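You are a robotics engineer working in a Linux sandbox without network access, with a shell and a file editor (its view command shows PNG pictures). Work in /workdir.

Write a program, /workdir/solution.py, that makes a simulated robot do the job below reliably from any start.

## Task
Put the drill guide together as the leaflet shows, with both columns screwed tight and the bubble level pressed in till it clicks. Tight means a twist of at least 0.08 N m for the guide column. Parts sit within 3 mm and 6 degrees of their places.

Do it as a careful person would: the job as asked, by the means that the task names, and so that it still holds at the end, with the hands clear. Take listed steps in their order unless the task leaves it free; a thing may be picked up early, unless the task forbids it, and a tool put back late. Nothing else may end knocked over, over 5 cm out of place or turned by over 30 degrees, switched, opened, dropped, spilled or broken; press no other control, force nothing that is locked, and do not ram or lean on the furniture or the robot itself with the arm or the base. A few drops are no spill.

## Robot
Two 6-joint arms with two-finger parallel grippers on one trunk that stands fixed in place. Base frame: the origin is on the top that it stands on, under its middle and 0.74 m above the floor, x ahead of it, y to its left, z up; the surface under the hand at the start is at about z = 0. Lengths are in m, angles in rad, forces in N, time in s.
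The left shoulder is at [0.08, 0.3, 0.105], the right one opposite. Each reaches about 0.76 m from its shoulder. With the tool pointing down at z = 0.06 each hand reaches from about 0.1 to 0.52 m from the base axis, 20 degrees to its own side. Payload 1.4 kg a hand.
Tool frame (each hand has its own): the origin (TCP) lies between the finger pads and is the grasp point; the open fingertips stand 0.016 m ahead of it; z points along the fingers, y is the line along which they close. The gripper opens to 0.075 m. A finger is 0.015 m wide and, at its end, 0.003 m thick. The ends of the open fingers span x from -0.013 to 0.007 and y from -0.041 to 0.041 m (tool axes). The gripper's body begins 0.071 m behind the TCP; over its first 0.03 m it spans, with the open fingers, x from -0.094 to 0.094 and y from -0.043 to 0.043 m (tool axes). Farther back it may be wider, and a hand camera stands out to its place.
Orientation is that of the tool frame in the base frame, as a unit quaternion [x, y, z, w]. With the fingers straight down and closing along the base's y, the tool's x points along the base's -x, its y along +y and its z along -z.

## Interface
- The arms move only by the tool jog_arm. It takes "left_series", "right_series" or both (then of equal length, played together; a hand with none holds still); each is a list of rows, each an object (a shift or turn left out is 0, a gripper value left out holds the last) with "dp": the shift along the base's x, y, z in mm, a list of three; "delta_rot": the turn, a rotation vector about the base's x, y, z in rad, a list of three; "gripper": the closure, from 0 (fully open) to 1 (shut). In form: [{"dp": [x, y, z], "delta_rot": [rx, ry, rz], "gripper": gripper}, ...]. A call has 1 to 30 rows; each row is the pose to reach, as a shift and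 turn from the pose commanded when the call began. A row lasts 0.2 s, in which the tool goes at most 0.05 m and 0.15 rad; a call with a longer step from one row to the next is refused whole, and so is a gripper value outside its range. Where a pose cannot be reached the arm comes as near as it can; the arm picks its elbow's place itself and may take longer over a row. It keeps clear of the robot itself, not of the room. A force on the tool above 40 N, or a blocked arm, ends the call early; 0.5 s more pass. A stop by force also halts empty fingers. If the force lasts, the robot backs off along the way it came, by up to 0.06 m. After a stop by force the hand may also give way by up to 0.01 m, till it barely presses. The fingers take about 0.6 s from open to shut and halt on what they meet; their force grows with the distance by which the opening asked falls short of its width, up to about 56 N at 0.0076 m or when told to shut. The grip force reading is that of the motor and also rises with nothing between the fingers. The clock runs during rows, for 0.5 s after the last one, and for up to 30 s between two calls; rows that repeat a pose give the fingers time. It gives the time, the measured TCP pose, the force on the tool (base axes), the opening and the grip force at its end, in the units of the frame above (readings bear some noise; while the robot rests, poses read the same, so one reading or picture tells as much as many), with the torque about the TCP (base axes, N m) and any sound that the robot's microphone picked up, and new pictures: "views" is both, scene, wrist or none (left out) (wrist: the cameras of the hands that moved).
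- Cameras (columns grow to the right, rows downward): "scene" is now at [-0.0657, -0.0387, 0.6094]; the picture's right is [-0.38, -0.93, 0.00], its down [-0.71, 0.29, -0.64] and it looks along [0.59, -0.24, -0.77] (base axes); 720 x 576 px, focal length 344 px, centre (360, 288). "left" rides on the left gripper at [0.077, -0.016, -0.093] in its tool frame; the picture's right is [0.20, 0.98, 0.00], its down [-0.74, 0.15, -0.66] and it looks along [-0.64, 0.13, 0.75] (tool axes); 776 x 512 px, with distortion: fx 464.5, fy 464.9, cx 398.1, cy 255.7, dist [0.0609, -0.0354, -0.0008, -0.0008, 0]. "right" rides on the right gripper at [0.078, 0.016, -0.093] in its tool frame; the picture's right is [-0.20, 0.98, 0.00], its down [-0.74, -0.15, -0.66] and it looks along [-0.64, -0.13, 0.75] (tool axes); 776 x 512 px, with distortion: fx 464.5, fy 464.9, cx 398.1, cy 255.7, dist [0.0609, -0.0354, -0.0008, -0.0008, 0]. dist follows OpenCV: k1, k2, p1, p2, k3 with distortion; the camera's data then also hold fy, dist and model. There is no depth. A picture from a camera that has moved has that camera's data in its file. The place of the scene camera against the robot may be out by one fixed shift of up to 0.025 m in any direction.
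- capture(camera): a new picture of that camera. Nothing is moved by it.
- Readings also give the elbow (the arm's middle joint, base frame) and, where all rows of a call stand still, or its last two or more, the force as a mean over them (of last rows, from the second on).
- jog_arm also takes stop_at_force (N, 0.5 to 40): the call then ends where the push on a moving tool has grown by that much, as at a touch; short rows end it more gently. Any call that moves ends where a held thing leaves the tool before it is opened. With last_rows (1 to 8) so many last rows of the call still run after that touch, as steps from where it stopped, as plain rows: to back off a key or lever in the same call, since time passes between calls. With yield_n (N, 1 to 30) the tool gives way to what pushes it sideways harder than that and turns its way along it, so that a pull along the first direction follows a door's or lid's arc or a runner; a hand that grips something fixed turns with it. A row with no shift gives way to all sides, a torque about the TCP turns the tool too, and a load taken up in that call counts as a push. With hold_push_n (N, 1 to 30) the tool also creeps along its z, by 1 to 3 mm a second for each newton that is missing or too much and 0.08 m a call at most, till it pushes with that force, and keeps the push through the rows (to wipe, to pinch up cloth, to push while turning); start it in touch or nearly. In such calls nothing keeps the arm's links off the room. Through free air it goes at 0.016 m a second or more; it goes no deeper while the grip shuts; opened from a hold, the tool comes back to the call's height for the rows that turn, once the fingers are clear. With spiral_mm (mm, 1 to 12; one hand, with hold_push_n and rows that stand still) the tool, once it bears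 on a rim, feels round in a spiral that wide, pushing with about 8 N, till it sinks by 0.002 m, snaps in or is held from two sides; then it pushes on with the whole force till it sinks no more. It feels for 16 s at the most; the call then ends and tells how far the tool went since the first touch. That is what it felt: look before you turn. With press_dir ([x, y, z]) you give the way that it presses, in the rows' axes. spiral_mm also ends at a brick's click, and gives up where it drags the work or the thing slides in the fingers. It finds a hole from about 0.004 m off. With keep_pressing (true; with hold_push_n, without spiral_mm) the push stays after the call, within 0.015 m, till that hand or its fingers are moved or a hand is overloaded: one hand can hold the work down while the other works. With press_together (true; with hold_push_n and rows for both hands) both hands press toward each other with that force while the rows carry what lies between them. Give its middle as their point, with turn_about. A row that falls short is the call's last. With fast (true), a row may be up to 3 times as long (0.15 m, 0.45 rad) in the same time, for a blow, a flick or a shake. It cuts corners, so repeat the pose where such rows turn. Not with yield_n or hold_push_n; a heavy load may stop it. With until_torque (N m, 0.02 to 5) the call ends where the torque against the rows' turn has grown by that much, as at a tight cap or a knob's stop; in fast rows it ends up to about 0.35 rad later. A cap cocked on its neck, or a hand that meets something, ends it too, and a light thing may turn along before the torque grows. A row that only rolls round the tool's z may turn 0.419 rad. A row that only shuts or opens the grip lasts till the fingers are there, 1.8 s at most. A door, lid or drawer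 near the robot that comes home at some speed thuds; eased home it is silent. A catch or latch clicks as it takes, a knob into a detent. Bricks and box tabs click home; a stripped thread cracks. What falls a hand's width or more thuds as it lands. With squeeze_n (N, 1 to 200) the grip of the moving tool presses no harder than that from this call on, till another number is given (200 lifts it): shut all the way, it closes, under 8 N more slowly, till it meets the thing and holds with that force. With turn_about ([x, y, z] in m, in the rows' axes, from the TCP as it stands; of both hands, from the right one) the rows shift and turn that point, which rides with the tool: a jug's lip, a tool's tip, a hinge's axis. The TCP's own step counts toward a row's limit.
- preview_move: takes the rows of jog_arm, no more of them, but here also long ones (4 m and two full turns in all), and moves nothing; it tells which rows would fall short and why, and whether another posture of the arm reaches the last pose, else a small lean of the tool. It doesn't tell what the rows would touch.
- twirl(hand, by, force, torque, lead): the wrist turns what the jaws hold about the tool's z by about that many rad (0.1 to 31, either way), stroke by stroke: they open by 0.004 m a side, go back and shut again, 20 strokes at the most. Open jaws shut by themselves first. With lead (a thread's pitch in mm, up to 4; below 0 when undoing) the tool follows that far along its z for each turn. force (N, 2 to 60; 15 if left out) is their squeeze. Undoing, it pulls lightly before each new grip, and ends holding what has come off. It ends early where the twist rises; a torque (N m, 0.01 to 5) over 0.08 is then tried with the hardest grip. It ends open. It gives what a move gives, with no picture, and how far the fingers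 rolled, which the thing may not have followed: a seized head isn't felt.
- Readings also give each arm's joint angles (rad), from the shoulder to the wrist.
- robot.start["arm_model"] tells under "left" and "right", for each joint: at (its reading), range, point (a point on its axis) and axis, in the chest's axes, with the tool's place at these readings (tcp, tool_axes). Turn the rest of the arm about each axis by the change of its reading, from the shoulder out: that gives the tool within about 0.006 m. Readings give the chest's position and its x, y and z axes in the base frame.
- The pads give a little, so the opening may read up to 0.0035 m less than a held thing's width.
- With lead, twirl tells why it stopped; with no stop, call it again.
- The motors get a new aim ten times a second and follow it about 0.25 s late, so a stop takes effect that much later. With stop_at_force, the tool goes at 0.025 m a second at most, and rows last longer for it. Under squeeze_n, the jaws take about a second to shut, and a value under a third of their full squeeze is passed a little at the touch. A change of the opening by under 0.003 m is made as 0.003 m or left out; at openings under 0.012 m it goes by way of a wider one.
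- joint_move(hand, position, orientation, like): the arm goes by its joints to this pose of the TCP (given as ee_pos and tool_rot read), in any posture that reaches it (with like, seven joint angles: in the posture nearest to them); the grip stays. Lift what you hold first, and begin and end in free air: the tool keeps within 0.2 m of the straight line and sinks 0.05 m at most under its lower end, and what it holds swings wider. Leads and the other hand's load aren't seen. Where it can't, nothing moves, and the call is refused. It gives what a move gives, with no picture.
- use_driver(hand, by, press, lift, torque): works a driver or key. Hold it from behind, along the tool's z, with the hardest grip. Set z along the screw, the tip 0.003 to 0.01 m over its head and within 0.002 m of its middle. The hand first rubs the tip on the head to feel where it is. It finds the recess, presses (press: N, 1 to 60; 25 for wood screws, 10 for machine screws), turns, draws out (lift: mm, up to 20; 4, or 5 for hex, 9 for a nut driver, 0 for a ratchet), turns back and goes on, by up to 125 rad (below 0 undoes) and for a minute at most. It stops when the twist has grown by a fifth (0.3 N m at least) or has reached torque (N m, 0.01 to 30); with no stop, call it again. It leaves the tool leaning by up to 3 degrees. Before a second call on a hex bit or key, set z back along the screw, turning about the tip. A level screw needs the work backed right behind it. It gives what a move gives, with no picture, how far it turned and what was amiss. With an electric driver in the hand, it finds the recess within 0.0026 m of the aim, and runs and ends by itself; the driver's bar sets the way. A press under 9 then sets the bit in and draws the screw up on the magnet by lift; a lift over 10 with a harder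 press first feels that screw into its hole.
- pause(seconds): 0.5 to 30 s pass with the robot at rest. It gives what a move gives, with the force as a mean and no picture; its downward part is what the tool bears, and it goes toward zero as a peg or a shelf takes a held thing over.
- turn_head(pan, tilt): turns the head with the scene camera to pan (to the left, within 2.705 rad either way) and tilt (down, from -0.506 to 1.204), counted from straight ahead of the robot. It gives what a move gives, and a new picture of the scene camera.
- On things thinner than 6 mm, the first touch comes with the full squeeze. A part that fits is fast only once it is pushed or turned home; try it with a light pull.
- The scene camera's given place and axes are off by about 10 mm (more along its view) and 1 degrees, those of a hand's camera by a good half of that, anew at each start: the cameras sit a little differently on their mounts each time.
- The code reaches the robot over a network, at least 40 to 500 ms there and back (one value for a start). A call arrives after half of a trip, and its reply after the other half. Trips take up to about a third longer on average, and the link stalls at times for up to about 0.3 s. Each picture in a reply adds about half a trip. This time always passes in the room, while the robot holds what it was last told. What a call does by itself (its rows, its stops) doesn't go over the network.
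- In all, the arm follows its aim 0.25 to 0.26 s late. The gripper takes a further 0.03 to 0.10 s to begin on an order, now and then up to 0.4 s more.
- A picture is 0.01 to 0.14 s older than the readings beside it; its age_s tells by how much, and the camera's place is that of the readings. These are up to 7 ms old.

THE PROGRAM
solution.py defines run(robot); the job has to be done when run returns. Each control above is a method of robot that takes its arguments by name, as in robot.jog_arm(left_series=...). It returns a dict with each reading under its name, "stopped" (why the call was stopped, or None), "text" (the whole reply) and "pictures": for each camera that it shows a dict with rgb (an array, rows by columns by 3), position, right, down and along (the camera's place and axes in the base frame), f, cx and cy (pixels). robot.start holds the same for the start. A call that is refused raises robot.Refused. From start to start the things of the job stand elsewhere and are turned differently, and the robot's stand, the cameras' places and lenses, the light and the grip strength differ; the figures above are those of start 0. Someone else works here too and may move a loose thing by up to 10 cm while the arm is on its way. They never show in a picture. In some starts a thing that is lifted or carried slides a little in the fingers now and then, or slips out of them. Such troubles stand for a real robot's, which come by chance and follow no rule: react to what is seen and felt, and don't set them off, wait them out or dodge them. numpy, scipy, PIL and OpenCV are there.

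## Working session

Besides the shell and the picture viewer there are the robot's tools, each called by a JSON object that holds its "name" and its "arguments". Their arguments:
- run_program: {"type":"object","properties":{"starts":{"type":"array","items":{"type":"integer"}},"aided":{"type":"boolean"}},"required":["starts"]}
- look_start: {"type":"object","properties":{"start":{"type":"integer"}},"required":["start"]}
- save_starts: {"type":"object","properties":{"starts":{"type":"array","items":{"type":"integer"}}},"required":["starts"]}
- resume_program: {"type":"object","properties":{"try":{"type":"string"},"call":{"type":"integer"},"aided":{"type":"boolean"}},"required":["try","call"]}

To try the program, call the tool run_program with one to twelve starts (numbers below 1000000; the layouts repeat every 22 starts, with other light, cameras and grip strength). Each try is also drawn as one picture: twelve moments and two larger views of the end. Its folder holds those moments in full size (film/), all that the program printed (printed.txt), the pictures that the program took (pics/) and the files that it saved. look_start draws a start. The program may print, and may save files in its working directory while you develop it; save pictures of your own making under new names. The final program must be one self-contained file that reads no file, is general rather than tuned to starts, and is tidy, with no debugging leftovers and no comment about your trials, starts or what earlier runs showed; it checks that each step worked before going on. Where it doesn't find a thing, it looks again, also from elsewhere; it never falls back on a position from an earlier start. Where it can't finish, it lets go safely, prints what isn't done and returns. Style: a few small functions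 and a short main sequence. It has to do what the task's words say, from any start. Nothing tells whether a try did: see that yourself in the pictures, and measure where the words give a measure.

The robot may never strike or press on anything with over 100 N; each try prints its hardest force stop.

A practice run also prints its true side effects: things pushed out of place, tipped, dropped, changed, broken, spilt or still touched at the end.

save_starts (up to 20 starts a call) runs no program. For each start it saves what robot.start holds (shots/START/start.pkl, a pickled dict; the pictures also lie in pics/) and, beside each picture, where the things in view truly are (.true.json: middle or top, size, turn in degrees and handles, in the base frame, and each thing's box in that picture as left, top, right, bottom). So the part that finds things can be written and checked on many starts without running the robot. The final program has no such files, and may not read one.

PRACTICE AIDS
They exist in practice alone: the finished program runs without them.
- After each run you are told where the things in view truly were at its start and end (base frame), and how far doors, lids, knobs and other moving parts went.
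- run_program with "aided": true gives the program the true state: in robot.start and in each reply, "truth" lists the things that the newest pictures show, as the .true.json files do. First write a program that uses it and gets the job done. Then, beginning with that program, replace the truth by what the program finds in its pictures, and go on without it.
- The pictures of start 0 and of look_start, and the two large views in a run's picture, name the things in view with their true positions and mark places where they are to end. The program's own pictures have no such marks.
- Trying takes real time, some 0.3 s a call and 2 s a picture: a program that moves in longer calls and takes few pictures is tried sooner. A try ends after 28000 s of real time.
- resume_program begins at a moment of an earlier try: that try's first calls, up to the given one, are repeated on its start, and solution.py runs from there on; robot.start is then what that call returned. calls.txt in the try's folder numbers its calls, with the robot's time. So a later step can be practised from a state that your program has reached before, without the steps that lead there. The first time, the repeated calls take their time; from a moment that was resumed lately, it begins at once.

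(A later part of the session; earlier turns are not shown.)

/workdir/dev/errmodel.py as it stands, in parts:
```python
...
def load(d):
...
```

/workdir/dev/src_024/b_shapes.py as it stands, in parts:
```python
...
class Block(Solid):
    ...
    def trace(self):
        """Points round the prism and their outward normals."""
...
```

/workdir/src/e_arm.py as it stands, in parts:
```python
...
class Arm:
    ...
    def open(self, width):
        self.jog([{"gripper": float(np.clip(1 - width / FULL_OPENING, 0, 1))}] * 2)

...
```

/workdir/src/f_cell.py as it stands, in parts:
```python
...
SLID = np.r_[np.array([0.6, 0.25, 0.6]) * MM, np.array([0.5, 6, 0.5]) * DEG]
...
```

```bash
cd /workdir; awk '/step fence pin/{c++} c==1' runs/027_start27/trace.txt | head -90 | cut -c1-230
```

```text
#### step fence pin
  [40] preview_move every row is in reach
   > best_grasp at 33 az 80 lean 15 tool tilt 15 cpu 2.1
== pick pin
  [41] t50 n2 dp[0 0 0] dr[0. 0. 0.] g0.61  -> [ 392.3 -135.2   94.2] F[-1.2 -0.5 -1. ] M[ 0.   -0.01  0.01] w29.1 gf0.0
   route [array([ 357., -145.,  131.]), array([ 283., -226.,   76.])] cpu 0.2
  [42] t52 n4 dp[-33.9 -13.5  40.5] dr[ 1.5 -0.4 11. ]  -> [ 359.2 -148.8  134.3] F[1.8 0.5 0.6] M[-0.02  0.    0.  ] w29.1 gf0.1
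  [43] t54 n6 dp[-70.5 -87.  -54.6] dr[-0.6  0.3 -0.6]  -> [ 286.9 -237.1   80. ] F[ 1.8  1.4 -0.3] M[0.   0.03 0.  ] w29.1 gf0.1
  pic18 pick tcp[ 282.2 -227.1   77. ] off[-4.7 10.  -3. ] fix[1.5 0.2 0.6] boar270/0.89 base123/0.85 pin55/0.82 pin54/0.93 colu116/1.00 spri80/0.91 carr96/0.97 stan38/1.00
  [45] t56 n4 dp[  2.8  21.1 -14. ] dr[ 0.3 -0.   0.1] stop_at_force=25 -> [ 290.1 -214.5   66.8] F[-0.6 -0.4 -1. ] M[ 0.01  0.01 -0.03] w29.1 gf0.1
  pic19 pick tcp[ 286.7 -207.    63.3] off[-3.4  7.5 -3.5] fix[ 0.4 -1.  -0.4] boar196/0.90 base131/0.76 pin55/0.65 pin55/0.91 colu70/0.99 spri15/1.00 spri87/0.95 carr51/0.92 stan24/1.00
  [47] t58 n3 dp[  1.5  18.7 -12.8] dr[ 0.1  0.2 -0.1] stop_at_force=25 -> [ 291.1 -195.6   53.3] F[ 0.2 -0.4  1.1] M[ 0.02 -0.02  0.  ] w29.1 gf0.0
  pic20 pick tcp[ 289.  -189.6   49.9] off[-2.1  6.  -3.4] fix[ 0.5 -0.3  0.1] boar156/0.91 base134/0.75 pin55/0.67 pin55/0.89 colu39/0.92 spri40/0.88 spri88/0.94 carr13/1.00 stan30/1.00
  [49] t61 n4 dp[0 0 0] dr[0. 0. 0.] g1.00 squeeze_n=30 -> [ 291.3 -196.    53.4] F[ 0.7 -0.2  0.1] M[-0.01  0.01 -0.03] w10.9 gf26.2
  pic21 pick tcp[ 289.  -189.5   49.8] off[-2.3  6.5 -3.6] fix[-0.3  0.5 -0.2] boar161/0.91 base115/0.83 pin55/0.89 colu25/1.00 colu38/0.92 spri11/1.00 spri101/0.93 carr13/1.00 stan30/1.00
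      pin [-116.7  -91.2   -0. ] r[ 0.  -0.1 -0.1] ence pin [ 246. -202.   33.] y3.0 t0 | ence pin [ 292. -199.   33.] y3.0 t0
  [51] t64 n4 dp[-0.3 -0.1 30. ] dr[-0. -0.  0.]  -> [ 291.3 -196.8   83.1] F[-1.3  0.6 -1.2] M[-0.01  0.01 -0.03] w10.6 gf30.6
== carry_over pin [24 36]
== lift pin
  [52] t65 n3 dp[-0.2 -0.1 20. ] dr[ 0. -0. -0.]  -> [ 291.8 -196.   102.4] F[ 0.7 -0.4 -0.8] M[-0.01  0.    0.  ] w10.6 gf31.1
  pic22 lift tcp[ 289.2 -189.4   98.7] off[-2.6  6.6 -3.7] fix[-0.7 -0.1 -0. ] boar105/0.87 base194/0.94 bush20/1.00 pin50/0.90 colu76/0.95 colu94/0.99 spri55/1.00 spri104/0.94 carr47/1.00 stan79/1.00 spin26/0.31 pin38/0.58
     held [-116.5  -91.4   48.8] t 0  ence pin [ 246. -202.   33.] y3.0 t0 | ence pin [ 292. -199.   66.] y4.0 t0
      yaw 0.98 -10.0
   route [array([353., -68., 152.]), array([429., -62.,  98.])] cpu 0.2
  [54] t68 n7 dp[ 55.7 128.3  53.7] dr[ 2.  -2.4 -7.1]  -> [347.1 -68.2 158.3] F[-2.2 -2.1 -1.6] M[-0.04 -0.04  0.02] w10.6 gf30.6
  [55] t70 n5 dp[ 77.1   9.  -56.5] dr[-0.6  2.6 -3.3]  -> [424.6 -59.2 100.3] F[-4.6 -3.1 -2.1] M[-0.02 -0.06 -0.03] w10.6 gf30.2
     REFIT pads [ 0.7 -0.   2.2  0.  -0.1 -0. ] [38.    0.71] [41.    0.83]
  pic23 lift tcp[428.3 -62.1  96. ] off[ 3.7 -2.9 -4.3] fix[-1.2 -0.5 -0.4] boar45/1.00 base113/0.92 bush13/1.00 carr12/0.92 stan81/1.00 spin55/0.42 pin41/0.83
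     held [23.2 35.5 43.8] t 0 SLID ence pin [ 246. -202.   33.] y3.0 t0 | ence pin [426. -65.  62.] y-6.0 t0
== insert pin [24 36]
  [57] t72 n3 dp[  0.7   0.7 -10.6] dr[-0.2 -0.2 -0.1]  -> [424.9 -57.7  90.8] F[ 0.3  0.9 -0.1] M[0.03 0.01 0.01] w10.6 gf30.7
  pic24 insert tcp[428.8 -61.9  86.5] off[ 3.9 -4.2 -4.3] fix[ 0.2 -1.1 -0. ] boar44/1.00 base118/0.95 bush20/1.00 stan77/1.00 spin46/0.48 pin41/0.66
     held [24.2 35.9 34.2] t 0  ence pin [ 246. -202.   33.] y3.0 t0 | ence pin [427. -65.  53.] y-6.0 t0
  [59] t74 n4 dp[-0.3  0.3 -8. ] dr[-0.2 -0.1 -0. ] stop_at_force=12 -> [424.2 -57.4  86.4] F[2.8 2.  8.8] M[-0.03  0.15  0.02] w10.6 gf30.7
  pic25 insert tcp[428.2 -61.5  82.5] off[ 4.  -4.1 -3.9] fix[0.1 0.1 0.5] boar45/1.00 base107/0.97 bush26/1.00 stan75/1.00 spin41/0.44 pin41/0.51
     held [24.1 36.3 30.3] t 0  ence pin [ 246. -202.   33.] y3.0 t0 | ence pin [426. -65.  49.] y-6.0 t0
  [61] t75 n2 dp[ 0.2 -0.1 -4.1] dr[-0.2  0.3 -0. ] stop_at_force=12 -> [423.9 -57.5  85.3] F[ 1.9  0.6 13.7] M[ 0.    0.15 -0.01] w10.6 gf30.6
  pic26 insert tcp[428.2 -61.6  82.4] off[ 4.3 -4.1 -2.9] fix[0.2 0.1 1.1] boar45/1.00 base112/0.96 bush26/1.00 stan76/1.00 spin43/0.42 pin41/0.68
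     held [24.3 36.5 30.2] t 1  ence pin [ 246. -202.   33.] y3.0 t0 | ence pin [427. -65.  49.] y-6.0 t0
  [63] t77 n6 dp[-0.1 -0.1 25.9] dr[-0. -0.  0.]  -> [423.7 -57.7 103.4] F[-1.2 -1.3 -0.3] M[0.03 0.01 0.05] w10.6 gf30.6
  pic27 insert tcp[428.  -62.   98.7] off[ 4.3 -4.3 -4.7] fix[-0.  -0.3 -1.9] boar44/1.00 base113/0.91 bush11/1.00 carr17/0.76 stan84/1.00 spin58/0.33 pin41/0.76
     held [23.3 35.5 46.3] t 0  ence pin [ 246. -202.   33.] y3.0 t0 | ence pin [426. -65.  65.] y-6.0 t0
  [65] t79 n3 dp[  0.7   0.5 -13.2] dr[ 0.1 -0.1 -0. ]  -> [424.3 -57.1  90.7] F[0.9 0.  0.4] M[-0.02  0.04  0.02] w10.6 gf31.0
  pic28 insert tcp[428.5 -61.5  86.3] off[ 4.2 -4.4 -4.4] fix[-0.1 -0.1  0.3] boar44/1.00 base117/0.95 bush20/1.00 stan78/1.00 spin46/0.46 pin41/0.68
     held [24.1 36.2 34.1] t 0  ence pin [ 246. -202.   33.] y3.0 t0 | ence pin [426. -65.  53.] y-6.0 t0
  [67] t81 n4 dp[-0.1 -0.1 -8. ] dr[-0. -0. -0.] stop_at_force=12 -> [424.  -57.2  86.8] F[ 1.  -0.6  0.4] M[0.02 0.06 0.02] w10.6 gf31.1 >> stopped in row 4 (right hand): the force on the tool changed by as much as was asked; the
  pic29 insert tcp[428.2 -61.5  82.4] off[ 4.2 -4.3 -4.4] fix[-0.   0.1 -0. ] boar45/1.00 base107/0.97 bush26/1.00 stan75/1.00 spin41/0.54 pin41/0.71
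     held [24.  36.2 30.2] t 0  ence pin [ 246. -202.   33.] y3.0 t0 | ence pin [426. -65.  49.] y-6.0 t0
  [69] t83 n6 dp[-0.1 -0.1 24. ] dr[ 0.  0. -0.]  -> [423.8 -56.9 110.7] F[-2.3 -0.4 -1.8] M[0.05 0.   0.02] w10.6 gf30.5
  pic30 insert tcp[428.2 -61.5 106.3] off[ 4.4 -4.6 -4.4] fix[ 0.1 -0.4 -0. ] boar44/1.00 base106/0.92 carr19/0.89 stan88/1.00 spin63/0.43 pin41/0.73
     held [23.6 36.  54. ] t 0  ence pin [ 246. -202.   33.] y3.0 t0 | ence pin [426. -65.  73.] y-6.0 t0
  [71] t85 n4 dp[  0.5   1.3 -20.9] dr[ 0.1  0.1 -0. ]  -> [424.2 -56.7  89. ] F[2.2 0.8 0. ] M[-0.01  0.06  0.01] w10.6 gf30.6
  pic31 insert tcp[428.4 -61.4  84.2] off[ 4.2 -4.7 -4.8] fix[-0.1  0.1 -0.3] boar45/1.00 base116/0.97 bush23/1.00 stan76/1.00 spin42/0.38 pin41/0.73
     held [23.8 36.  31.9] t 0  ence pin [ 246. -202.   33.] y3.0 t0 | ence pin [426. -64.  51.] y-6.0 t0
  [73] t87 n2 dp[0.  0.8 0.9] dr[ 0.2 -0.1 -0. ]  -> [424.4 -56.7  89.2] F[2.1 1.4 0.7] M[-0.03 -0.01  0.01] w10.6 gf30.3
  pic32 insert tcp[428.4 -61.1  84.4] off[ 4.  -4.4 -4.8] fix[-0.2  0.2 -0.1] boar44/1.00 base115/0.97 bush23/1.00 stan76/1.00 spin42/0.43 pin41/0.63
     held [24.  36.4 32. ] t 0  ence pin [ 246. -202.   33.] y3.0 t0 | ence pin [426. -64.  51.] y-6.0 t0
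  [75] t88 n2 dp[-0.1  0.6  0.8] dr[ 0.1  0.  -0. ]  -> [424.1 -56.   90.1] F[-1.6 -1.6 -2. ] M[-0.02 -0.05  0.01] w10.6 gf30.8
  pic33 insert tcp[428.4 -61.   85.4] off[ 4.3 -5.  -4.7] fix[ 0.3 -0.6  0.2] boar44/1.00 base117/0.93 bush20/1.00 stan77/1.00 spin44/0.45 pin41/0.63
     held [24.2 36.6 33.2] t 0  ence pin [ 246. -202.   33.] y3.0 t0 | ence pin [427. -64.  52.] y-6.0 t0
  [77] t90 n2 dp[-0.2  0.5 -0. ] dr[0.  0.1 0. ]  -> [424.1 -56.   90.2] F[-2.2 -0.9 -1.5] M[-0.02 -0.04  0.04] w10.6 gf31.0
  pic34 insert tcp[428.4 -61.1  85.4] off[ 4.3 -5.1 -4.8] fix[-0.  -0.  -0.1] boar44/1.00 base118/0.94 bush20/1.00 stan78/1.00 spin44/0.41 pin41/0.71
     held [24.3 36.7 33.3] t 0  ence pin [ 246. -202.   33.] y3.0 t0 | ence pin [427. -64.  52.] y-6.0 t0
  [79] t91 n2 dp[-0.2  0.4 -0.1] dr[-0.   0.1  0. ]  -> [423.8 -55.6  90.4] F[-0.6 -1.5 -1.6] M[0.   0.   0.01] w10.6 gf30.7
  pic35 insert tcp[428.4 -60.9  85.7] off[ 4.6 -5.3 -4.7] fix[ 0.2 -0.3  0. ] boar44/1.00 base118/0.93 bush20/1.00 stan78/1.00 spin45/0.47 pin41/0.66
     held [24.1 36.7 33.4] t 0  ence pin [ 246. -202.   33.] y3.0 t0 | ence pin [427. -64.  52.] y-6.0 t0
  [81] t92 n2 dp[-0.1  0.4 -0.1] dr[0.1 0.1 0. ]  -> [423.8 -55.6  90.4] F[-1.2 -0.8 -0.8] M[-0.01 -0.02  0.04] w10.6 gf30.7
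  pic36 insert tcp[428.4 -60.9  85.7] off[ 4.6 -5.3 -4.7] fix[0.  0.  0.1] boar44/1.00 base118/0.92 bush20/1.00 stan78/1.00 spin46/0.48 pin41/0.63
     held [24.2 36.7 33.5] t 0  ence pin [ 246. -202.   33.] y3.0 t0 | ence pin [427. -64.  52.] y-6.0 t0
  [83] t94 n4 dp[-0.1  0.5 -8. ] dr[0.1 0.1 0. ] stop_at_force=12 -> [423.8 -55.6  86. ] F[3.4 1.4 8.1] M[-0.03  0.08 -0.01] w10.6 gf30.8
  pic37 insert tcp[428.5 -60.7  82.4] off[ 4.7 -5.1 -3.6] fix[0.  0.2 1.1] boar45/1.00 base116/0.96 bush24/0.96 stan76/1.00 spin39/0.41 pin41/0.54
     held [24.3 37.  30.2] t 0  ence pin [ 246. -202.   33.] y3.0 t0 | ence pin [427. -64.  49.] y-6.0 t1
  [85] t96 n2 dp[-0.1  0.3 -3.3] dr[ 0.   0.2 -0. ] stop_at_force=12 -> [423.5 -55.1  85.4] F[ 1.9 -1.4 12.3] M[-0.03  0.14  0.04] w10.6 gf31.1
  pic38 insert tcp[428.3 -60.7  82.4] off[ 4.8 -5.6 -3. ] fix[ 0.1 -0.5  0.6] boar45/1.00 base115/0.96 bush24/1.00 stan76/1.00 spin41/0.46 pin41/0.59
     held [24.3 37.  30.2] t 0  ence pin [ 246. -202.   33.] y3.0 t0 | ence pin [427. -64.  49.] y-6.0 t1
  [87] t98 n6 dp[-0.1 -0.  26. ] dr[ 0. -0.  0.]  -> [424.2 -53.6 106.1] F[-1.9 -1.5 -0.8] M[-0.07 -0.04 -0.01] w10.6 gf30.3
     REFIT pads [-0.4  0.  -0.1  0.   0.6 -0. ] [41.    0.61] [41.    0.76]
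  pic39 insert tcp[428.6 -58.9 101.8] off[ 4.4 -5.3 -4.3] fix[-0.4  0.3 -1.4] boar43/1.00 base105/0.91 carr10/0.20 stan82/1.00 spin55/0.38 pin41/0.76
     held [24.4 38.7 49.7] t 1 SLID ence pin [ 246. -202.   33.] y3.0 t0 | ence pin [427. -62.  68.] y-6.0 t1
  [89] t100 n4 dp[ -0.3  -4.6 -16.5] dr[ 0.5 -0.2  0. ]  -> [425.6 -56.7  98. ] F[-0.7 -0.5 13.2] M[-0.05  0.2  -0.07] w10.9 gf31.1
  pic40 insert tcp[429.8 -61.2  95.3] off[ 4.2 -4.5 -2.7] fix[0.  0.8 1.9] boar43/1.00 base110/0.89 carr12/0.50 stan84/1.00 spin61/0.46 pin41/0.10
     held [26.3 37.2 43.4] t 1  ence pin [ 246. -202.   33.] y3.0 t0 | ence pin [427. -63.  63.] y-6.0 t4
  [91] t102 n2 dp[-1.1 -1.6 -7.2] dr[-0.4  0.6  0.3]  -> [425.2 -58.3  85.6] F[2.2 1.8 6.1] M[-0.06 -0.03 -0.01] w10.6 gf30.8
  pic41 insert tcp[428.9 -62.4  81.4] off[ 3.7 -4.1 -4.2] fix[-0.4  0.3 -1.7] boar45/1.00 base114/0.95 bush27/0.96 stan75/1.00 spin41/0.46 pin42/0.67
     held [24.4 35.1 29. ] t 1  ence pin [ 246. -202.   33.] y3.0 t0 | ence pin [427. -65.  49.] y-6.0 t2
  [93] t103 n4 dp[-0.6 -0.8 -7.9] dr[ 0.5 -0.3  0. ] stop_at_force=12 -> [424.  -58.5  83.4] F[-0.6  0.1 16.7] M[-0.05  0.1   0.  ] w10.6 gf30.6
  pic42 insert tcp[427.8 -61.8  81. ] off[ 3.8 -3.3 -2.4] fix[0.1 0.7 1.9] boar44/1.00 base109/0.95 bush28/1.00 stan74/1.00 spin42/0.40 pin40/0.65
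     held [24.4 37.2 29.1] t 1  ence pin [ 246. -202.   33.] y3.0 t0 | ence pin [426. -64.  49.] y-6.0 t0
  [95] t106 n6 dp[ 0.  -0.  26.1] dr[ 0.  0. -0.]  -> [422.8 -60.1 100.4] F[-3.5 -1.8 -1.7] M[ 0.01 -0.03 -0.02] w10.6 gf31.2
     REFIT pads [ 0.2  0.   1.9 -0.1  1.6  0. ] [41.    0.71] [44.    0.84]
```

```bash
cd /workdir; cat > dev/s2.sh <<'E'
#!/bin/bash
# shorter trace: s2.sh run [width]; collapses repeats
grep -nE '^####|^== (put_down|gauge|check_base|retire)|   > (found|DROP|best_pinch|rest)|!!|TROUBLE|>> .*(left the tool|thud)|SLID|Traceback' runs/$1/trace.txt | sed -E 's/\[[0-9]+\] t[0-9]+ .*>> />> /; s/(e column|ence pin|n spring|carriage| spindle) \[/[/g; s/ +/ /g' | cut -c1-${2:-150}
E
chmod +x dev/s2.sh; dev/s2.sh 027_start29 | head -90
```

```text
1:#### step finding the kit
14:#### step bushing
66:#### step fence pin
131:#### step fence pin
155: >> stopped in row 5 (right hand): the held thing left the tool; the commanded pose is now the measured one
156: !! carry_over the arm was stopped on its way
203: > found mid[ 319. -349. 9.] t91 dir1 TRUE [ 324. -349. 6.] y-88.0 t90 | [430. -58. 49.] y-3.0 t0 cpu 63
207: > best_pinch at 31 az 1 lean 90 tool tilt 2 cpu 8.9
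221:== put_down pin
222: > rest 0.7 mid[ 364. -208. 18.] t90 dir-65
267: > best_pinch at 31 az -65 lean 90 tool tilt 1 cpu 24.8
281:== put_down pin
282: > rest 0.7 mid[ 363. -207. 18.] t90 dir-65
315: > best_pinch at 31 az -65 lean 90 tool tilt 1 cpu 18.0
329:== put_down pin
330: > rest 0.7 mid[ 363. -207. 18.] t90 dir-65
360: > best_pinch at 31 az -65 lean 90 tool tilt 2 cpu 20.0
374:== put_down pin
375: > rest 0.7 mid[ 363. -207. 18.] t90 dir-65
402: > best_pinch at 31 az -65 lean 90 tool tilt 1 cpu 13.0
416:== put_down pin
417: > rest 0.7 mid[ 363. -207. 18.] t90 dir-65
447: > best_pinch at 31 az -65 lean 90 tool tilt 2 cpu 13.3
461:== put_down pin
462: > rest 0.7 mid[ 363. -207. 18.] t90 dir-65
495: > best_pinch at 31 az -65 lean 90 tool tilt 2 cpu 12.7
509:== put_down pin
510: > rest 0.7 mid[ 363. -207. 18.] t90 dir-65
540: > best_pinch at 31 az -65 lean 90 tool tilt 1 cpu 12.4
554:== put_down pin
555: > rest 0.7 mid[ 363. -207. 18.] t90 dir-65
585: > best_pinch at 31 az -65 lean 90 tool tilt 1 cpu 12.6
599:== put_down pin
600: > rest 0.7 mid[ 363. -207. 18.] t90 dir-65
630: > best_pinch at 31 az -65 lean 90 tool tilt 2 cpu 13.6
644:== put_down pin
645: > rest 0.7 mid[ 363. -207. 18.] t90 dir-65
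675: > best_pinch at 31 az -65 lean 90 tool tilt 1 cpu 13.4
689:== put_down pin
690: > rest 0.7 mid[ 363. -207. 18.] t90 dir-65
726: > best_pinch at 31 az -65 lean 90 tool tilt 1 cpu 15.0
740:== put_down pin
741: > rest 0.7 mid[ 363. -207. 18.] t90 dir-65
774: > best_pinch at 31 az -65 lean 90 tool tilt 2 cpu 14.0
788:== put_down pin
789: > rest 0.7 mid[ 363. -207. 18.] t90 dir-65
823:TROUBLE the pin could not be put in its place
824:== retire
829:#### step bubble level
838: !! pick the level is not where it should be
854: > found mid[ 481. -206. 21.] t2 dir-151 TRUE le level [ 484. -204. 20.] y3.0 t0 cpu 21
914:#### step setting the carriage aside
939: > DROP mid[ 571. -162. 63.] t1 dir3 w 0.0
955: > found mid[ 579. -140. 24.] t0 dir1 TRUE [ 580. -135. 24.] y2.0 t0 cpu 12
1000:#### step column
1162:#### step column
1188: > DROP mid[249. -72. 152.] t1 dir-88 w 16.9
1197: held [-162.7 21.1 63.9] t 3 SLID [244. -79. 88.] y-7.0 t6 | [455. -93. 117.] y-15.0 t0
1203: held [-73.4 9.5 70.6] t 8 SLID [331. -94. 92.] y-3.0 t9 | [455. -93. 117.] y-15.0 t0
1205: >> stopped in row 5 (right hand): the held thing left the tool; the commanded pose is now the measured one
1206: !! insert the column is not in the hand
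1318: > found mid[312. 46. 30.] t101 dir-161 TRUE [308. 44. 8.] y-77.0 t90 | [455. -93. 117.] y-15.0 t0 cpu 504
1320:== check_base
1325: !! best_pinch the hand has no room at the column
1450: > found mid[805. 20. 35.] t72 dir-132 TRUE [308. 44. 8.] y-77.0 t90 | [455. -93. 117.] y-15.0 t0 cpu 520
1452:== check_base
1458: !! best_pinch the hand has no room at the column
1571: > found mid[311. 43. 23.] t98 dir-172 TRUE [308. 44. 8.] y-77.0 t90 | [455. -93. 117.] y-15.0 t0 cpu 538
1573:== check_base
1578: !! best_pinch the hand has no room at the column
1692: > found mid[326. 45. 31.] t109 dir175 TRUE [308. 44. 8.] y-77.0 t90 | [455. -93. 117.] y-15.0 t0 cpu 508
1694:== check_base
1699: !! best_pinch the hand has no room at the column
1819: > found mid[333. 44. 33.] t72 dir-5 TRUE [308. 44. 8.] y-77.0 t90 | [455. -93. 117.] y-15.0 t0 cpu 551
1821:== check_base
1826: !! best_pinch the hand has no room at the column
1945: > found mid[850. -35. 29.] t108 dir7 TRUE [308. 44. 8.] y-77.0 t90 | [455. -93. 117.] y-15.0 t0 cpu 533
1947:== check_base
1952: !! best_pinch the hand has no room at the column
2065: !! find the column was not found
2177: > found mid[812. -45. 43.] t65 dir-157 TRUE [308. 44. 8.] y-77.0 t90 | [455. -93. 117.] y-15.0 t0 cpu 498
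2179:== check_base
2184: !! best_pinch the hand has no room at the column
2296: > found mid[844. -43. 33.] t70 dir-168 TRUE [308. 44. 8.] y-77.0 t90 | [455. -93. 117.] y-15.0 t0 cpu 569
2298:== check_base
2303: !! best_pinch the hand has no room at the column
2418: > found mid[316. 36. 13.] t83 dir-162 TRUE [308. 44. 8.] y-77.0 t90 | [455. -93. 117.] y-15.0 t0 cpu 554
2420:== check_base
2425: !! best_pinch the hand has no room at the column
2537: > found mid[311. 47. 5.] t87 dir11 TRUE [308. 44. 8.] y-77.0 t90 | [455. -93. 117.] y-15.0 t0 cpu 497
```

```bash
cd /workdir; for s in 28 30; do echo "=== $s"; dev/s2.sh 027_start$s 140 | grep -v "check_base$" | head -60; done
```

```text
=== 28
1:#### step finding the kit
14:#### step bushing
69:#### step fence pin
122:#### step fence pin
172:#### step bubble level
239:#### step setting the carriage aside
265: > DROP mid[ 576. -227. 56.] t3 dir3 w 0.0
281: > found mid[ 572. -188. 24.] t0 dir-2 TRUE [ 577. -173. 24.] y2.0 t0 cpu 20
334:#### step column
508:#### step column
687:#### step spring
712: > DROP mid[ 297. -140. 146.] t1 dir101 w 0.0
728: > found mid[ 280. -137. 46.] t0 dir61 TRUE [ 218. -142. 47.] y0.0 t0 | [ 283. -142. 47.] y0.0 t0 cpu 15
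765: held [ 43.8 -5.2 202.4] t 7 SLID [ 218. -142. 47.] y0.0 t0 | [ 457. -115. 245.] y-15.0 t6
802: held [ 42.2 -1.2 202.7] t 4 SLID [ 218. -142. 47.] y0.0 t0 | [ 455. -113. 245.] y-16.0 t3
866: held [ 45.3 -4.3 202.2] t 5 SLID [ 218. -142. 47.] y0.0 t0 | [ 457. -115. 245.] y-17.0 t4
897:== put_down spring
898: > rest 1.0 mid[ 358. -237. 47.] t0 dir-159
1006:#### step spring
1074:#### step carriage
1150:#### step spindle
1173: >> heard: thud
1175: > DROP mid[605. -93. 172.] t0 dir119 w 0.0
1264: > found mid[836. -51. 33.] t72 dir-165 TRUE [655. -25. 11.] y-90.0 t84 cpu 810
1272: !! best_pinch the hand has no room at the spindle
1362: > found mid[815. -56. 29.] t112 dir16 TRUE [655. -25. 11.] y-90.0 t84 cpu 889
1370: !! best_pinch the hand has no room at the spindle
1459: > found mid[803. -55. 43.] t69 dir-151 TRUE [655. -25. 11.] y-90.0 t84 cpu 829
1467: !! best_pinch the hand has no room at the spindle
1556: > found mid[772. -75. 48.] t62 dir-147 TRUE [655. -25. 11.] y-90.0 t84 cpu 894
1564: !! best_pinch the hand has no room at the spindle
1653: > found mid[ 836. -139. 46.] t112 dir13 TRUE [655. -25. 11.] y-90.0 t84 cpu 789
1661: !! best_pinch the hand has no room at the spindle
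1744: > found mid[846. -66. 27.] t66 dir-171 TRUE [655. -25. 11.] y-90.0 t84 cpu 894
1752: !! best_pinch the hand has no room at the spindle
1842: > found mid[823. -57. 54.] t71 dir-167 TRUE [655. -25. 11.] y-90.0 t84 cpu 907
1850: !! best_pinch the hand has no room at the spindle
1933: > found mid[834. -63. 37.] t75 dir170 TRUE [655. -25. 11.] y-90.0 t84 cpu 816
1941: !! best_pinch the hand has no room at the spindle
2031: > found mid[869. -53. 18.] t82 dir176 TRUE [655. -25. 11.] y-90.0 t84 cpu 919
2039: !! best_pinch the hand has no room at the spindle
2130: > found mid[883. -47. 12.] t79 dir-177 TRUE [655. -25. 11.] y-90.0 t84 cpu 924
2138: !! best_pinch the hand has no room at the spindle
2228: > found mid[801. -56. 43.] t69 dir-152 TRUE [655. -25. 11.] y-90.0 t84 cpu 846
2236: !! best_pinch the hand has no room at the spindle
2326: > found mid[772. -75. 39.] t104 dir14 TRUE [655. -25. 11.] y-90.0 t84 cpu 1021
2334: !! best_pinch the hand has no room at the spindle
2417: > found mid[813. -59. 35.] t110 dir14 TRUE [655. -25. 11.] y-90.0 t84 cpu 838
2425: !! best_pinch the hand has no room at the spindle
2426:TROUBLE the spindle could not be put in its place
2427:== retire
2432:== retire
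=== 30
1:#### step finding the kit
14:#### step bushing
78:#### step fence pin
140:#### step fence pin
196:#### step bubble level
255:#### step setting the carriage aside
284: held [ 83.3 -108.4 17.8] t 4 SLID [ 481. -210. 42.] y-5.0 t4
310:#### step column
477:#### step column
503: > DROP mid[229. -44. 152.] t0 dir-107 w 0.0
549: > found mid[ 191. -109. 25.] t86 dir-87 TRUE [ 192. -125. 26.] y26.0 t86 | [ 452. -100. 117.] y-11.0 t0 cpu 126
600:== gaug[-48 0]
841:#### step spring
911:#### step spring
936: > DROP mid[237. -86. 163.] t0 dir-1 w 0.0
952: > found mid[214. -96. 47.] t0 dir158 TRUE [ 215. -110. 47.] y-3.0 t0 | [453. -99. 77.] y-27.0 t0 cpu 15
1025:#### step carriage
1047: held [ 77.6 -106.5 202.8] t 6 SLID [ 475. -208. 227.] y-4.0 t6
1087:#### step spindle
1115: > DROP mid[ 572. -115. 190.] t1 dir36 w 0.0
1131: > found mid[ 721. -202. 8.] t87 dir4 TRUE [ 722. -182. 11.] y-14.0 t84 cpu 64
1138: !! best_pinch the hand has no room at the spindle
1154: > found mid[ 722. -202. 8.] t87 dir4 TRUE [ 722. -182. 11.] y-14.0 t84 cpu 82
1161: !! best_pinch the hand has no room at the spindle
1219: > found mid[ 711. -201. 14.] t85 dir-1 TRUE [ 722. -182. 11.] y-14.0 t84 cpu 410
1227: !! best_pinch the hand has no room at the spindle
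1286: > found mid[ 704. -208. 18.] t87 dir5 TRUE [ 722. -182. 11.] y-14.0 t84 cpu 495
1293: !! best_pinch the hand has no room at the spindle
1329: > found mid[ 699. -211. 21.] t87 dir5 TRUE [ 722. -182. 11.] y-14.0 t84 cpu 300
1336: !! best_pinch the hand has no room at the spindle
1352: > found mid[ 687. -214. 28.] t88 dir6 TRUE [ 722. -182. 11.] y-14.0 t84 cpu 86
1359: !! best_pinch the hand has no room at the spindle
1395: > found mid[ 689. -215. 27.] t88 dir6 TRUE [ 722. -182. 11.] y-14.0 t84 cpu 234
1402: !! best_pinch the hand has no room at the spindle
1438: > found mid[ 691. -214. 25.] t88 dir6 TRUE [ 722. -182. 11.] y-14.0 t84 cpu 265
1445: !! best_pinch the hand has no room at the spindle
1481: > found mid[ 694. -213. 24.] t87 dir6 TRUE [ 722. -182. 11.] y-14.0 t84 cpu 238
1488: !! best_pinch the hand has no room at the spindle
1579: > found mid[ 722. -201. 9.] t86 dir4 TRUE [ 722. -182. 11.] y-14.0 t84 cpu 882
1587: !! best_pinch the hand has no room at the spindle
1636: > found mid[ 718. -202. 8.] t78 dir2 TRUE [ 722. -182. 11.] y-14.0 t84 cpu 444
1639: !! best_pinch the hand has no room at the spindle
1699: > found mid[ 712. -202. 13.] t83 dir2 TRUE [ 722. -182. 11.] y-14.0 t84 cpu 400
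1707: !! best_pinch the hand has no room at the spindle
1813: > found mid[818. -55. 44.] t68 dir-161 TRUE [ 722. -182. 11.] y-14.0 t84 cpu 879
1821: !! best_pinch the hand has no room at the spindle
1822:TROUBLE the spindle could not be put in its place
1823:== retire
1828:== retire
```

```bash
cd /workdir; dev/s2.sh 027_start31 140 | grep -v "check_base$" | head -40; python - <<'E'
import pickle,json,glob
for s in (28,31):
    print(open(f'/workdir/runs/027_start{s}/calls.txt').read()[:10])
E
cat shots/5/pics/000_scene.true.json 2>/dev/null | python -c "
import json,sys
t=json.load(sys.stdin); t=t.get('things',t) if isinstance(t,dict) else t
for x in t:
    if 'leaflet' in x['name'] or 'board' in x['name']: print(x)"
```

```text
1:#### step finding the kit
14:#### step bushing
72:#### step fence pin
135:#### step fence pin
182:#### step bubble level
243:#### step setting the carriage aside
268: > DROP mid[ 580. -167. 65.] t1 dir-10 w 0.0
284: > found mid[ 576. -168. 24.] t0 dir-9 TRUE [ 579. -160. 24.] y-7.0 t0 cpu 19
288: > best_pinch at 17 az -10 lean 25 tool tilt 25 cpu 0.8
294: !! pick the carriage is not where it should be
310: > found mid[ 558. -222. 26.] t1 dir-8 TRUE [ 566. -213. 24.] y-6.0 t0 cpu 18
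362:#### step column
387: > DROP mid[258. -63. 168.] t1 dir-130 w 0.0
403: > found mid[257. -64. 87.] t0 dir-21 TRUE [181. -69. 87.] y-1.0 t0 | [256. -71. 87.] y-1.0 t0 cpu 37
409: !! pick no clear way was found
425: > found mid[257. -64. 87.] t0 dir-21 TRUE [181. -69. 87.] y-1.0 t0 | [256. -71. 87.] y-1.0 t0 cpu 31
431: !! pick no clear way was found
447: > found mid[257. -64. 87.] t0 dir-6 TRUE [181. -69. 87.] y-1.0 t0 | [256. -71. 87.] y-1.0 t0 cpu 26
453: !! pick no clear way was found
469: > found mid[257. -64. 87.] t0 dir-18 TRUE [181. -69. 87.] y-1.0 t0 | [256. -71. 87.] y-1.0 t0 cpu 25
475: !! pick no clear way was found
586: > found mid[379. 14. 38.] t90 dir-179 TRUE [181. -69. 87.] y-1.0 t0 | [256. -71. 87.] y0.0 t0 cpu 396
593: !! best_pinch the hand has no room at the column
619: > found mid[257. -64. 87.] t0 dir-22 TRUE [180. -69. 87.] y-1.0 t0 | [255. -70. 87.] y-4.0 t0 cpu 53
672: held [ 55.9 -11. 59.8] t 5 SLID [180. -69. 87.] y-1.0 t0 | [ 461. -113. 142.] y12.0 t6
673:== gaug[48 0]
716: held [46.8 -4.4 64.2] t 3 SLID [180. -69. 87.] y-1.0 t0 | [ 455. -108. 146.] y12.0 t1
765: held [43.2 -8. 61.4] t 5 SLID [180. -69. 87.] y-1.0 t0 | [ 453. -111. 142.] y11.0 t2
850:== put_down column
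851: > rest 0.7 mid[ 336. -226. 20.] t90 dir-69
863: held [-87.2 -51.2 40.4] t 90 SLID [180. -69. 87.] y-1.0 t0 | [ 346. -224. 53.] y-154.0 t88
941:== gaug[48 0]
1098: held [42.1 -8.6 64. ] t 7 SLID [180. -69. 87.] y-1.0 t0 | [ 453. -110. 146.] y1.0 t6
1114:== put_down column
1115: > rest 0.7 mid[ 336. -226. 20.] t90 dir-69
1190:== gaug[48 0]
1284: held [44.6 -7.1 63. ] t 5 SLID [180. -68. 87.] y-1.0 t0 | [ 453. -111. 146.] y2.0 t5
1333:== put_down column
1334: > rest 0.7 mid[ 336. -226. 20.] t90 dir-69
1411:== gaug[48 0]
1 2.7 s jo
1 2.6 s jo
{'name': 'drill guide leaflet', 'centre': [0.459, 0.148, 0.133], 'size': [0.42, 0.193, 0.265], 'yaw': 5.0, 'tilt': 0, 'foot_top_z': [0.0, 0.265], 'box': [198, 180, 318, 391]}
{'name': 'drill guide parts board', 'centre': [0.406, -0.132, 0.013], 'size': [0.5, 0.22, 0.026], 'yaw': 3.0, 'tilt': 0, 'foot_top_z': [0.0, 0.026], 'box': [321, 240, 455, 410]}
```

```bash
cd /workdir; sed -n '403,410p;619,720p' runs/027_start31/trace.txt | sed -E 's/e column \[18[01]\. +-6[89]\. +87\.\] y-1.0 t0 \|//; s/ boar[0-9]+.*(colu[0-9]+\/[0-9.]+)$/ .. \1/; s/ +/ /g' | cut -c1-190
```

```text
 > found mid[257. -64. 87.] t0 dir-21 TRUE e column [256. -71. 87.] y-1.0 t0 cpu 37
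 pic97 find tcp[ 277.1 -133.6 182. ] off[-0.7 4.4 -1.8] fix[ 0.3 -0.2 0.3] boar30/0.83 base95/0.99 bush68/1.00 pin54/0.94 pin54/0.96 colu197/0.97 colu178/0.82 spri11/1.00
 [249] preview_move every row is in reach
 > best_grasp at 72.5 az 79 lean 22 tool tilt 23 cpu 8.5
== pick column
 [250] t376 n2 dp[0 0 0] dr[0. 0. 0.] g0.63 -> [ 277.8 -137.5 184.3] F[ 0.7 -0.1 2.2] M[-0.02 0. -0.01] w27.7 gf0.1
 !! pick no clear way was found
== recover column [48 0]
 > found mid[257. -64. 87.] t0 dir-22 TRUE e column [255. -70. 87.] y-4.0 t0 cpu 53
 pic149 find tcp[ 277.3 -135.7 180.8] off[-0.1 3.7 -1.7] fix[ 0.2 -0. 0.3] boar29/0.86 base109/1.00 bush72/1.00 pin53/0.96 pin54/0.96 colu199/0.96 colu181/0.84 spri14/1.00
 [373] preview_move every row is in reach
 > best_grasp at 105 az 48 lean 58 tool tilt 58 cpu 6.8
== pick column
 [374] t1093 n2 dp[0 0 0] dr[0. 0. 0.] g0.63 -> [ 277. -139.1 182.5] F[ 1.3 -0.5 0.5] M[0. 0.04 0.01] w28.4 gf0.1
 route [array([234., -98., 174.]), array([252., -72., 166.])] cpu 0.1
 [375] t1096 n7 dp[-47.6 33.6 -7.8] dr[ 21.6 -6.3 -27.8] -> [ 229.1 -105.7 174.4] F[-0.6 -0.1 1. ] M[-0.06 0.01 0.02] w28.4 gf0.0
 [376] t1097 n3 dp[17.4 27.9 -9. ] dr[ 3.9 0.5 -12.3] -> [245.8 -78.4 166.6] F[-0.3 0.1 1. ] M[-0.04 0.04 0.02] w28.4 gf0.1
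 pic150 pick tcp[249.7 -72.1 164.2] off[ 3.9 6.3 -2.4] fix[-1.3 0.2 -2.8] boar14/0.79 base42/0.93 bush48/0.96 pin53/1.00 pin43/1.00 colu114/0.89 colu76/0.83 stan109/0.95 spin103/0.61
 [378] t1099 n3 dp[ 2.4 3.4 -20.4] dr[-0.7 0.4 -0. ] stop_at_force=25 -> [248.8 -75.6 144.4] F[1.2 0.1 0.9] M[-0.02 -0.03 0. ] w28.4 gf0.2
 pic151 pick tcp[252.8 -69.7 141.8] off[ 4. 5.9 -2.6] fix[-0.2 -0.4 -0.2] boar12/0.92 base70/0.97 bush49/0.86 pin53/1.00 pin55/0.96 colu127/0.94 colu56/0.93 spri18/0.39 stan98/0.92 spin119/0
 [380] t1101 n3 dp[ -0.2 0.8 -20.3] dr[ 0.2 -0.1 0. ] stop_at_force=25 -> [249.6 -73.3 125.7] F[1.3 1.4 0.3] M[ 0.06 0.03 -0.03] w28.4 gf0.1
 pic152 pick tcp[253.8 -67.9 122.5] off[ 4.2 5.4 -3.2] fix[ 0.1 -0.5 -0.7] base40/1.00 pin43/0.67 pin55/1.00 colu143/0.89 colu41/0.95 spri25/0.60 spri18/0.44 stan82/0.91 spin134/0.75
 [382] t1103 n4 dp[0 0 0] dr[0. 0. 0.] g1.00 squeeze_n=50 -> [249.7 -73.8 125.4] F[-0.2 0.8 1.3] M[-0.12 0.06 -0.06] w15.1 gf51.0
 pic153 pick tcp[253.4 -68. 122.3] off[ 3.7 5.8 -3.1] fix[-0.5 0.3 0.1] base37/1.00 pin43/0.67 pin55/0.98 colu66/0.92 colu40/0.97 spri25/0.52 spri20/0.45 stan80/0.93 spin134/0.78
 column [-151.9 33.8 0.4] r[ -0. 0.5 -17.9] e column [255. -71. 87.] y-4.0 t0
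 [384] t1105 n4 dp[ 0.2 0.2 30. ] dr[ 0. -0. 0.] -> [246.7 -77. 148.3] F[ 0.3 -0.1 -1.7] M[-0.02 0.06 0.01] w15.1 gf50.6
== carry_over column [48 0]
== lift column
 [385] t1107 n6 dp[ 0.3 0.3 50. ] dr[-0. 0. -0.] -> [246.6 -76.7 199.8] F[ 0.6 -1.7 -5.2] M[ 0.02 -0.04 0.06] w15.1 gf50.7
 pic154 lift tcp[246.9 -73.2 198.1] off[ 0.3 3.5 -1.7] fix[-2.8 -2. 1.4] .. colu72/0.94
 held [-158.5 26.7 75.9] t 2 e column [250. -74. 161.] y-4.0 t1
 yaw 0.98 0.0
 route [array([ 450., -119., 192.])] cpu 0.1
 [387] t1111 n10 dp[206.6 -39.3 -3.7] dr[ 3.2 -2.6 17. ] -> [ 454.2 -114.5 196.9] F[-5.9 0.8 -5.3] M[-0.06 0.04 -0.07] w15.1 gf50.7
 pic155 lift tcp[ 454.9 -115.9 195.5] off[ 0.7 -1.4 -1.4] fix[4. 1.1 3. ] stan29/0.93 spin101/0.71 colu72/0.90
 held [49.3 4.4 73.6] t 2 e column [ 456. -105. 157.] y12.0 t2
== insert column [48 0]
 [389] t1114 n5 dp[ -5.3 -2.7 -28.9] dr[-0.8 -2. 0.8] -> [ 447.6 -116.6 168.5] F[ 1.5 -0.1 0. ] M[-0.07 0.12 -0.02] w15.1 gf51.0
 pic156 insert tcp[ 447.3 -118.8 167.4] off[-0.3 -2.2 -1.1] fix[-1.2 -1. 0.3] stan68/0.81 spin103/0.82 colu72/0.92
 held [44.9 -0.4 45.5] t 0 e column [ 451. -109. 129.] y13.0 t1
 [391] t1115 n2 dp[ 1.8 0.3 -0.6] dr[-0. -0.2 0.1] -> [ 448.1 -116.3 168.1] F[-3.6 -1.6 0.2] M[-0.23 0.13 -0.06] w15.1 gf50.7
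 pic157 insert tcp[ 447.3 -119. 167.5] off[-0.8 -2.7 -0.6] fix[-0.5 -0.5 0.5] stan69/0.77 spin103/0.85 colu72/0.92
 held [44.4 -0.4 45.6] t 1 e column [ 451. -109. 129.] y13.0 t1
 [393] t1117 n2 dp[ 1.8 0.4 -0.6] dr[-0.1 -0.4 0.1] -> [ 448.1 -115.9 168.1] F[-0.2 -1.5 2.6] M[-0.19 0.26 -0.03] w15.1 gf50.5
 pic158 insert tcp[ 447.1 -119.2 167.5] off[-1. -3.3 -0.6] fix[-0.2 -0.6 0. ] stan69/0.77 spin103/0.85 colu72/0.90
 held [44. -0.3 45.6] t 1 e column [ 451. -109. 129.] y13.0 t1
 [395] t1118 n2 dp[ 1.9 0.5 -0.7] dr[-0.2 -0.5 0.3] -> [ 448.8 -114.6 168.1] F[-4.7 -1.8 0.8] M[-0.2 0.28 0.01] w15.1 gf50.8
 pic159 insert tcp[ 447.8 -118.7 167.5] off[-1. -4.1 -0.6] fix[ 0. -0.8 -0. ] stan69/0.75 spin103/0.87 colu72/0.90
 held [44.3 -0.2 45.5] t 1 e column [ 452. -108. 129.] y13.0 t1
 [397] t1120 n2 dp[ 1.3 0.2 -0.6] dr[-0.1 -0.6 0. ] -> [ 449.6 -113.6 167.8] F[-3. -1.5 1.8] M[-0.19 0.31 0.01] w15.5 gf50.9
 pic160 insert tcp[ 448.3 -117.3 167.3] off[-1.3 -3.7 -0.5] fix[-0.5 0.4 0.1] stan67/0.78 spin103/0.86 colu72/0.86
 held [45. 1.3 45.2] t 1 e column [ 452. -108. 129.] y13.0 t0
 [399] t1121 n2 dp[ 1.1 -0.7 -0.5] dr[-0.1 -0.5 -0.1] -> [ 450. -113.8 167.8] F[-2.6 -2. 2.7] M[-0.16 0.32 -0.04] w15.5 gf51.0
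 pic161 insert tcp[ 448.7 -116.9 167.3] off[-1.3 -3.1 -0.5] fix[-0.1 0.5 -0. ] stan67/0.79 spin103/0.83 colu72/0.90
 held [45.5 1.9 45.2] t 1 e column [ 452. -107. 129.] y14.0 t0
 [401] t1123 n4 dp[ 1.2 -1.4 -8.1] dr[-0.3 -0.6 -0.4] stop_at_force=12 -> [ 452.4 -112.3 165.8] F[-1.1 -1. 7.4] M[-0.22 0.42 -0.06] w15.5 gf51.2
 pic162 insert tcp[ 450.2 -113.7 166.2] off[-2.2 -1.4 0.4] fix[-1.2 1.7 0.9] stan58/0.90 spin102/0.82 colu71/0.55
 held [49.8 8.2 44.1] t 2 e column [ 454. -105. 128.] y13.0 t3
 [403] t1125 n6 dp[ 0.2 0.1 24.9] dr[ 0. -0. 0.] -> [ 457.2 -116.1 181.7] F[-0.1 -1.1 -4.8] M[0.03 0. 0.02] w15.5 gf51.0
 REFIT pads [-0. -0.1 -1.2 -0.1 4.3 0.3] [72. 0.62] [70. 0.9]
 pic163 insert tcp[ 457.1 -120.4 181.3] off[-0.1 -4.3 -0.4] fix[ 2.6 -2.4 -1.1] stan38/0.74 spin102/0.80 colu70/0.90
 held [ 55.9 -11. 59.8] t 5 SLID e column [ 461. -113. 142.] y12.0 t6
== gauge column [48 0]
 [405] t1128 n4 dp[ -8.3 -16.5 0.6] dr[ 4.9 -0. -0.1] -> [ 449.7 -133.7 181.5] F[ 1.7 0.5 -1.5] M[-0.01 0.05 -0.02] w15.5 gf51.2
 pic164 gauge tcp[ 448.3 -136.6 181. ] off[-1.4 -2.9 -0.5] fix[-0.9 0.8 0.5] stan37/0.76 spin102/0.83 colu70/0.89
 held [ 48.1 -20.2 59.6] t 1 e column [ 453. -127. 142.] y11.0 t2
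 [407] t1130 n2 dp[0.1 0.4 0.2] dr[0.5 0.1 0.2] -> [ 450.4 -133.5 182. ] F[-2.4 0.7 -3.5] M[-0.01 0.02 0.02] w15.5 gf51.4
 pic165 gauge tcp[ 448.8 -136.5 181.7] off[-1.6 -3. -0.3] fix[-0.2 -0.2 0.2] stan35/0.77 spin102/0.83 colu70/0.93
 held [ 48.4 -18.9 60.3] t 0 e column [ 454. -126. 143.] y12.0 t1
 [409] t1131 n2 dp[-0.2 0.4 -0.3] dr[0.1 0. 0.1] -> [ 450.2 -133.2 182.1] F[ 0.1 -0.5 -2.3] M[-0.01 -0.02 -0.05] w15.5 gf50.8
 pic166 gauge tcp[ 448.6 -136.5 181.7] off[-1.6 -3.3 -0.4] fix[-0. -0.3 -0.1] stan34/0.76 spin102/0.83 colu70/0.94
 held [ 48.3 -18.9 60.3] t 0 e column [ 454. -126. 143.] y12.0 t1
 [411] t1132 n2 dp[-0.1 0.4 -0.4] dr[0.1 0. 0.1] -> [ 449.9 -133. 181.7] F[ 1.7 -0.5 -1. ] M[-0.03 0.06 -0.01] w15.5 gf51.0
 pic167 gauge tcp[ 448.4 -136.1 181.2] off[-1.5 -3.1 -0.5] fix[ 0. 0.1 -0.1] stan36/0.72 spin102/0.83 colu70/0.91
 held [ 47.6 -18. 59.8] t 0 e column [ 453. -125. 142.] y11.0 t1
 [413] t1134 n3 dp[ 0.1 0.2 -8. ] dr[-0.1 -0.2 0.3] stop_at_force=12 -> [ 449.5 -133.2 173.9] F[ 0.9 0. -1.1] M[-0.02 0.05 0.03] w15.5 gf51.0
 pic168 gauge tcp[ 448.1 -136. 172.9] off[-1.4 -2.8 -1. ] fix[ 0.1 0.3 -0.4] stan58/0.83 spin102/0.79 colu70/0.87
 held [ 47.8 -18.2 51.5] t 0 e column [ 453. -126. 135.] y12.0 t1
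 [415] t1136 n4 dp[ 0.4 0.1 -8. ] dr[ 0. 0.1 -0. ] stop_at_force=12 -> [ 449.1 -133.1 165.2] F[-2.9 0.8 -3.4] M[ 0. 0. -0.01] w15.5 gf50.8
 pic169 gauge tcp[ 447.6 -136. 164.1] off[-1.5 -2.9 -1.1] fix[-0.1 -0.1 -0.1] stan63/0.81 spin102/0.76 colu70/0.93
 held [ 47.6 -18.5 42.8] t 0 e column [ 452. -126. 126.] y12.0 t1
 [417] t1138 n4 dp[ 0.8 0.1 -8. ] dr[ 0.2 0.3 -0.1] stop_at_force=12 -> [ 450.7 -132.1 158.5] F[ 2.5 -0.4 -1. ] M[-0.02 0.06 0.03] w15.5 gf50.7
 pic170 gauge tcp[ 449.1 -135.2 156.8] off[-1.6 -3.1 -1.7] fix[-0.3 -0.2 -0.6] stan68/0.82 spin104/0.80 colu70/0.90
 held [ 48.5 -16.8 35.5] t 0 e column [ 454. -124. 119.] y12.0 t1
 [419] t1139 n3 dp[-0.6 -0.7 -7.2] dr[-0.2 -0. -0. ] stop_at_force=12 -> [ 449.9 -131.5 155.4] F[-4.2 0.3 -0.6] M[-0.16 0.12 -0.02] w15.5 gf51.0
 pic171 gauge tcp[ 447.9 -135.5 154.3] off[-2. -4. -1.1] fix[-0.5 -1.1 0.7] stan68/0.88 spin108/0.81 colu70/0.87
 held [ 48.4 -15.9 33. ] t 1 e column [ 454. -125. 117.] y12.0 t1
 [421] t1141 n2 dp[ 0.7 -0.2 -2.4] dr[-0.9 0.6 -0.5] stop_at_force=12 -> [ 450.3 -129.9 155.2] F[-3.5 -2.6 1.7] M[-0.14 0.14 0.03] w15.5 gf50.9
 pic172 gauge tcp[ 448.7 -134.3 154.2] off[-1.6 -4.4 -1. ] fix[ 0.4 -0.3 0.1] stan69/0.90 spin107/0.84 colu70/0.89
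 held [ 48.4 -15.6 32.9] t 0 e column [ 454. -124. 117.] y12.0 t1
 [423] t1143 n6 dp[ 0.2 0. 25.9] dr[-0. -0. 0.] -> [ 450.7 -133.3 173.5] F[-0.1 -0.2 -3.6] M[ 0.02 -0.03 0.02] w15.5 gf50.5
 pic173 gauge tcp[ 449. -137.6 172.1] off[-1.7 -4.3 -1.4] fix[ 0.4 0.4 -0.5] stan60/0.82 spin102/0.81 colu70/0.80
 held [ 47.5 -21.6 47.9] t 1 e column [ 454. -128. 134.] y11.0 t2
 [425] t1145 n4 dp[-0.3 19.6 -3.7] dr[ 0.7 -0.5 0.7] -> [ 450.7 -113.7 170.2] F[-5.3 -0.9 -4.8] M[ 0.05 -0.01 0.06] w15.5 gf51.1
 pic174 gauge tcp[ 449.8 -118.1 169.6] off[-0.9 -4.4 -0.6] fix[-0.3 -0.3 0.4] stan58/0.83 spin102/0.79 colu70/0.81
 held [47.6 -1.4 45.5] t 1 e column [ 454. -108. 131.] y12.0 t1
 [427] t1146 n2 dp[ 0.1 0.2 -0.6] dr[ 0.3 -0.1 0.1] -> [ 451.2 -113.5 169.8] F[ 1.9 -0.1 -0.9] M[-0.04 0.04 -0.01] w15.5 gf50.9
 pic175 gauge tcp[ 450.1 -117.5 168.6] off[-1.1 -4. -1.2] fix[-0.3 0.3 -0.6] stan58/0.84 spin102/0.81 colu70/0.86
 held [48.5 -0.2 44.6] t 0 e column [ 455. -108. 131.] y12.0 t1
 [429] t1148 n4 dp[-0.2 -0.2 -8. ] dr[0.2 0.1 0.2] stop_at_force=12 -> [ 451.3 -113.2 167.2] F[-3.2 -1.2 2.2] M[-0.21 0.16 -0.01] w15.5 gf51.1
 pic176 gauge tcp[ 450.2 -117.8 166.8] off[-1.1 -4.6 -0.4] fix[-0.2 -0.8 0.8] stan55/0.87 spin102/0.81 colu71/0.87
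 held [49.4 0.9 42.8] t 1 e column [ 456. -108. 129.] y12.0 t1
 [431] t1150 n6 dp[ 0.1 0. 24.3] dr[-0. 0. 0.] -> [ 451.9 -114.1 185.5] F[ 0.1 0.3 -3.9] M[ 0.02 -0.04 0.02] w15.5 gf51.1
 REFIT pads [-3.3 -0. -1.3 -0.1 2.6 0.3] [70. 0.74] [69. 0.9]
 pic177 gauge tcp[ 450.9 -118.1 184.5] off[-1. -4. -1.] fix[ 0.3 0.8 -0.6] stan16/1.00 spin94/0.83 colu69/0.90
 held [46.8 -4.4 64.2] t 3 SLID e column [ 455. -108. 146.] y12.0 t1
 [433] t1154 n4 dp[ -1.5 1.1 -18.7] dr[ 2.2 -1.3 -0.1] -> [ 449.8 -112.3 167.7] F[ 1. 0.8 -0.5] M[-0.1 0.06 0.01] w15.5 gf51.2
 pic178 gauge tcp[ 448.2 -115.2 166.8] off[-1.6 -2.9 -0.9] fix[-1.1 0.7 -0.1] stan42/0.98 spin102/0.81 colu69/0.90
 held [45.7 2.4 46.5] t 0 e column [ 454. -104. 129.] y12.0 t2
 [435] t1155 n2 dp[ 1.2 -1. -0.5] dr[ 0.1 -0.2 -0.1] -> [ 450.1 -112.7 167.4] F[-3.1 0.5 -2. ] M[-0.06 0.08 -0.04] w15.5 gf51.4
```

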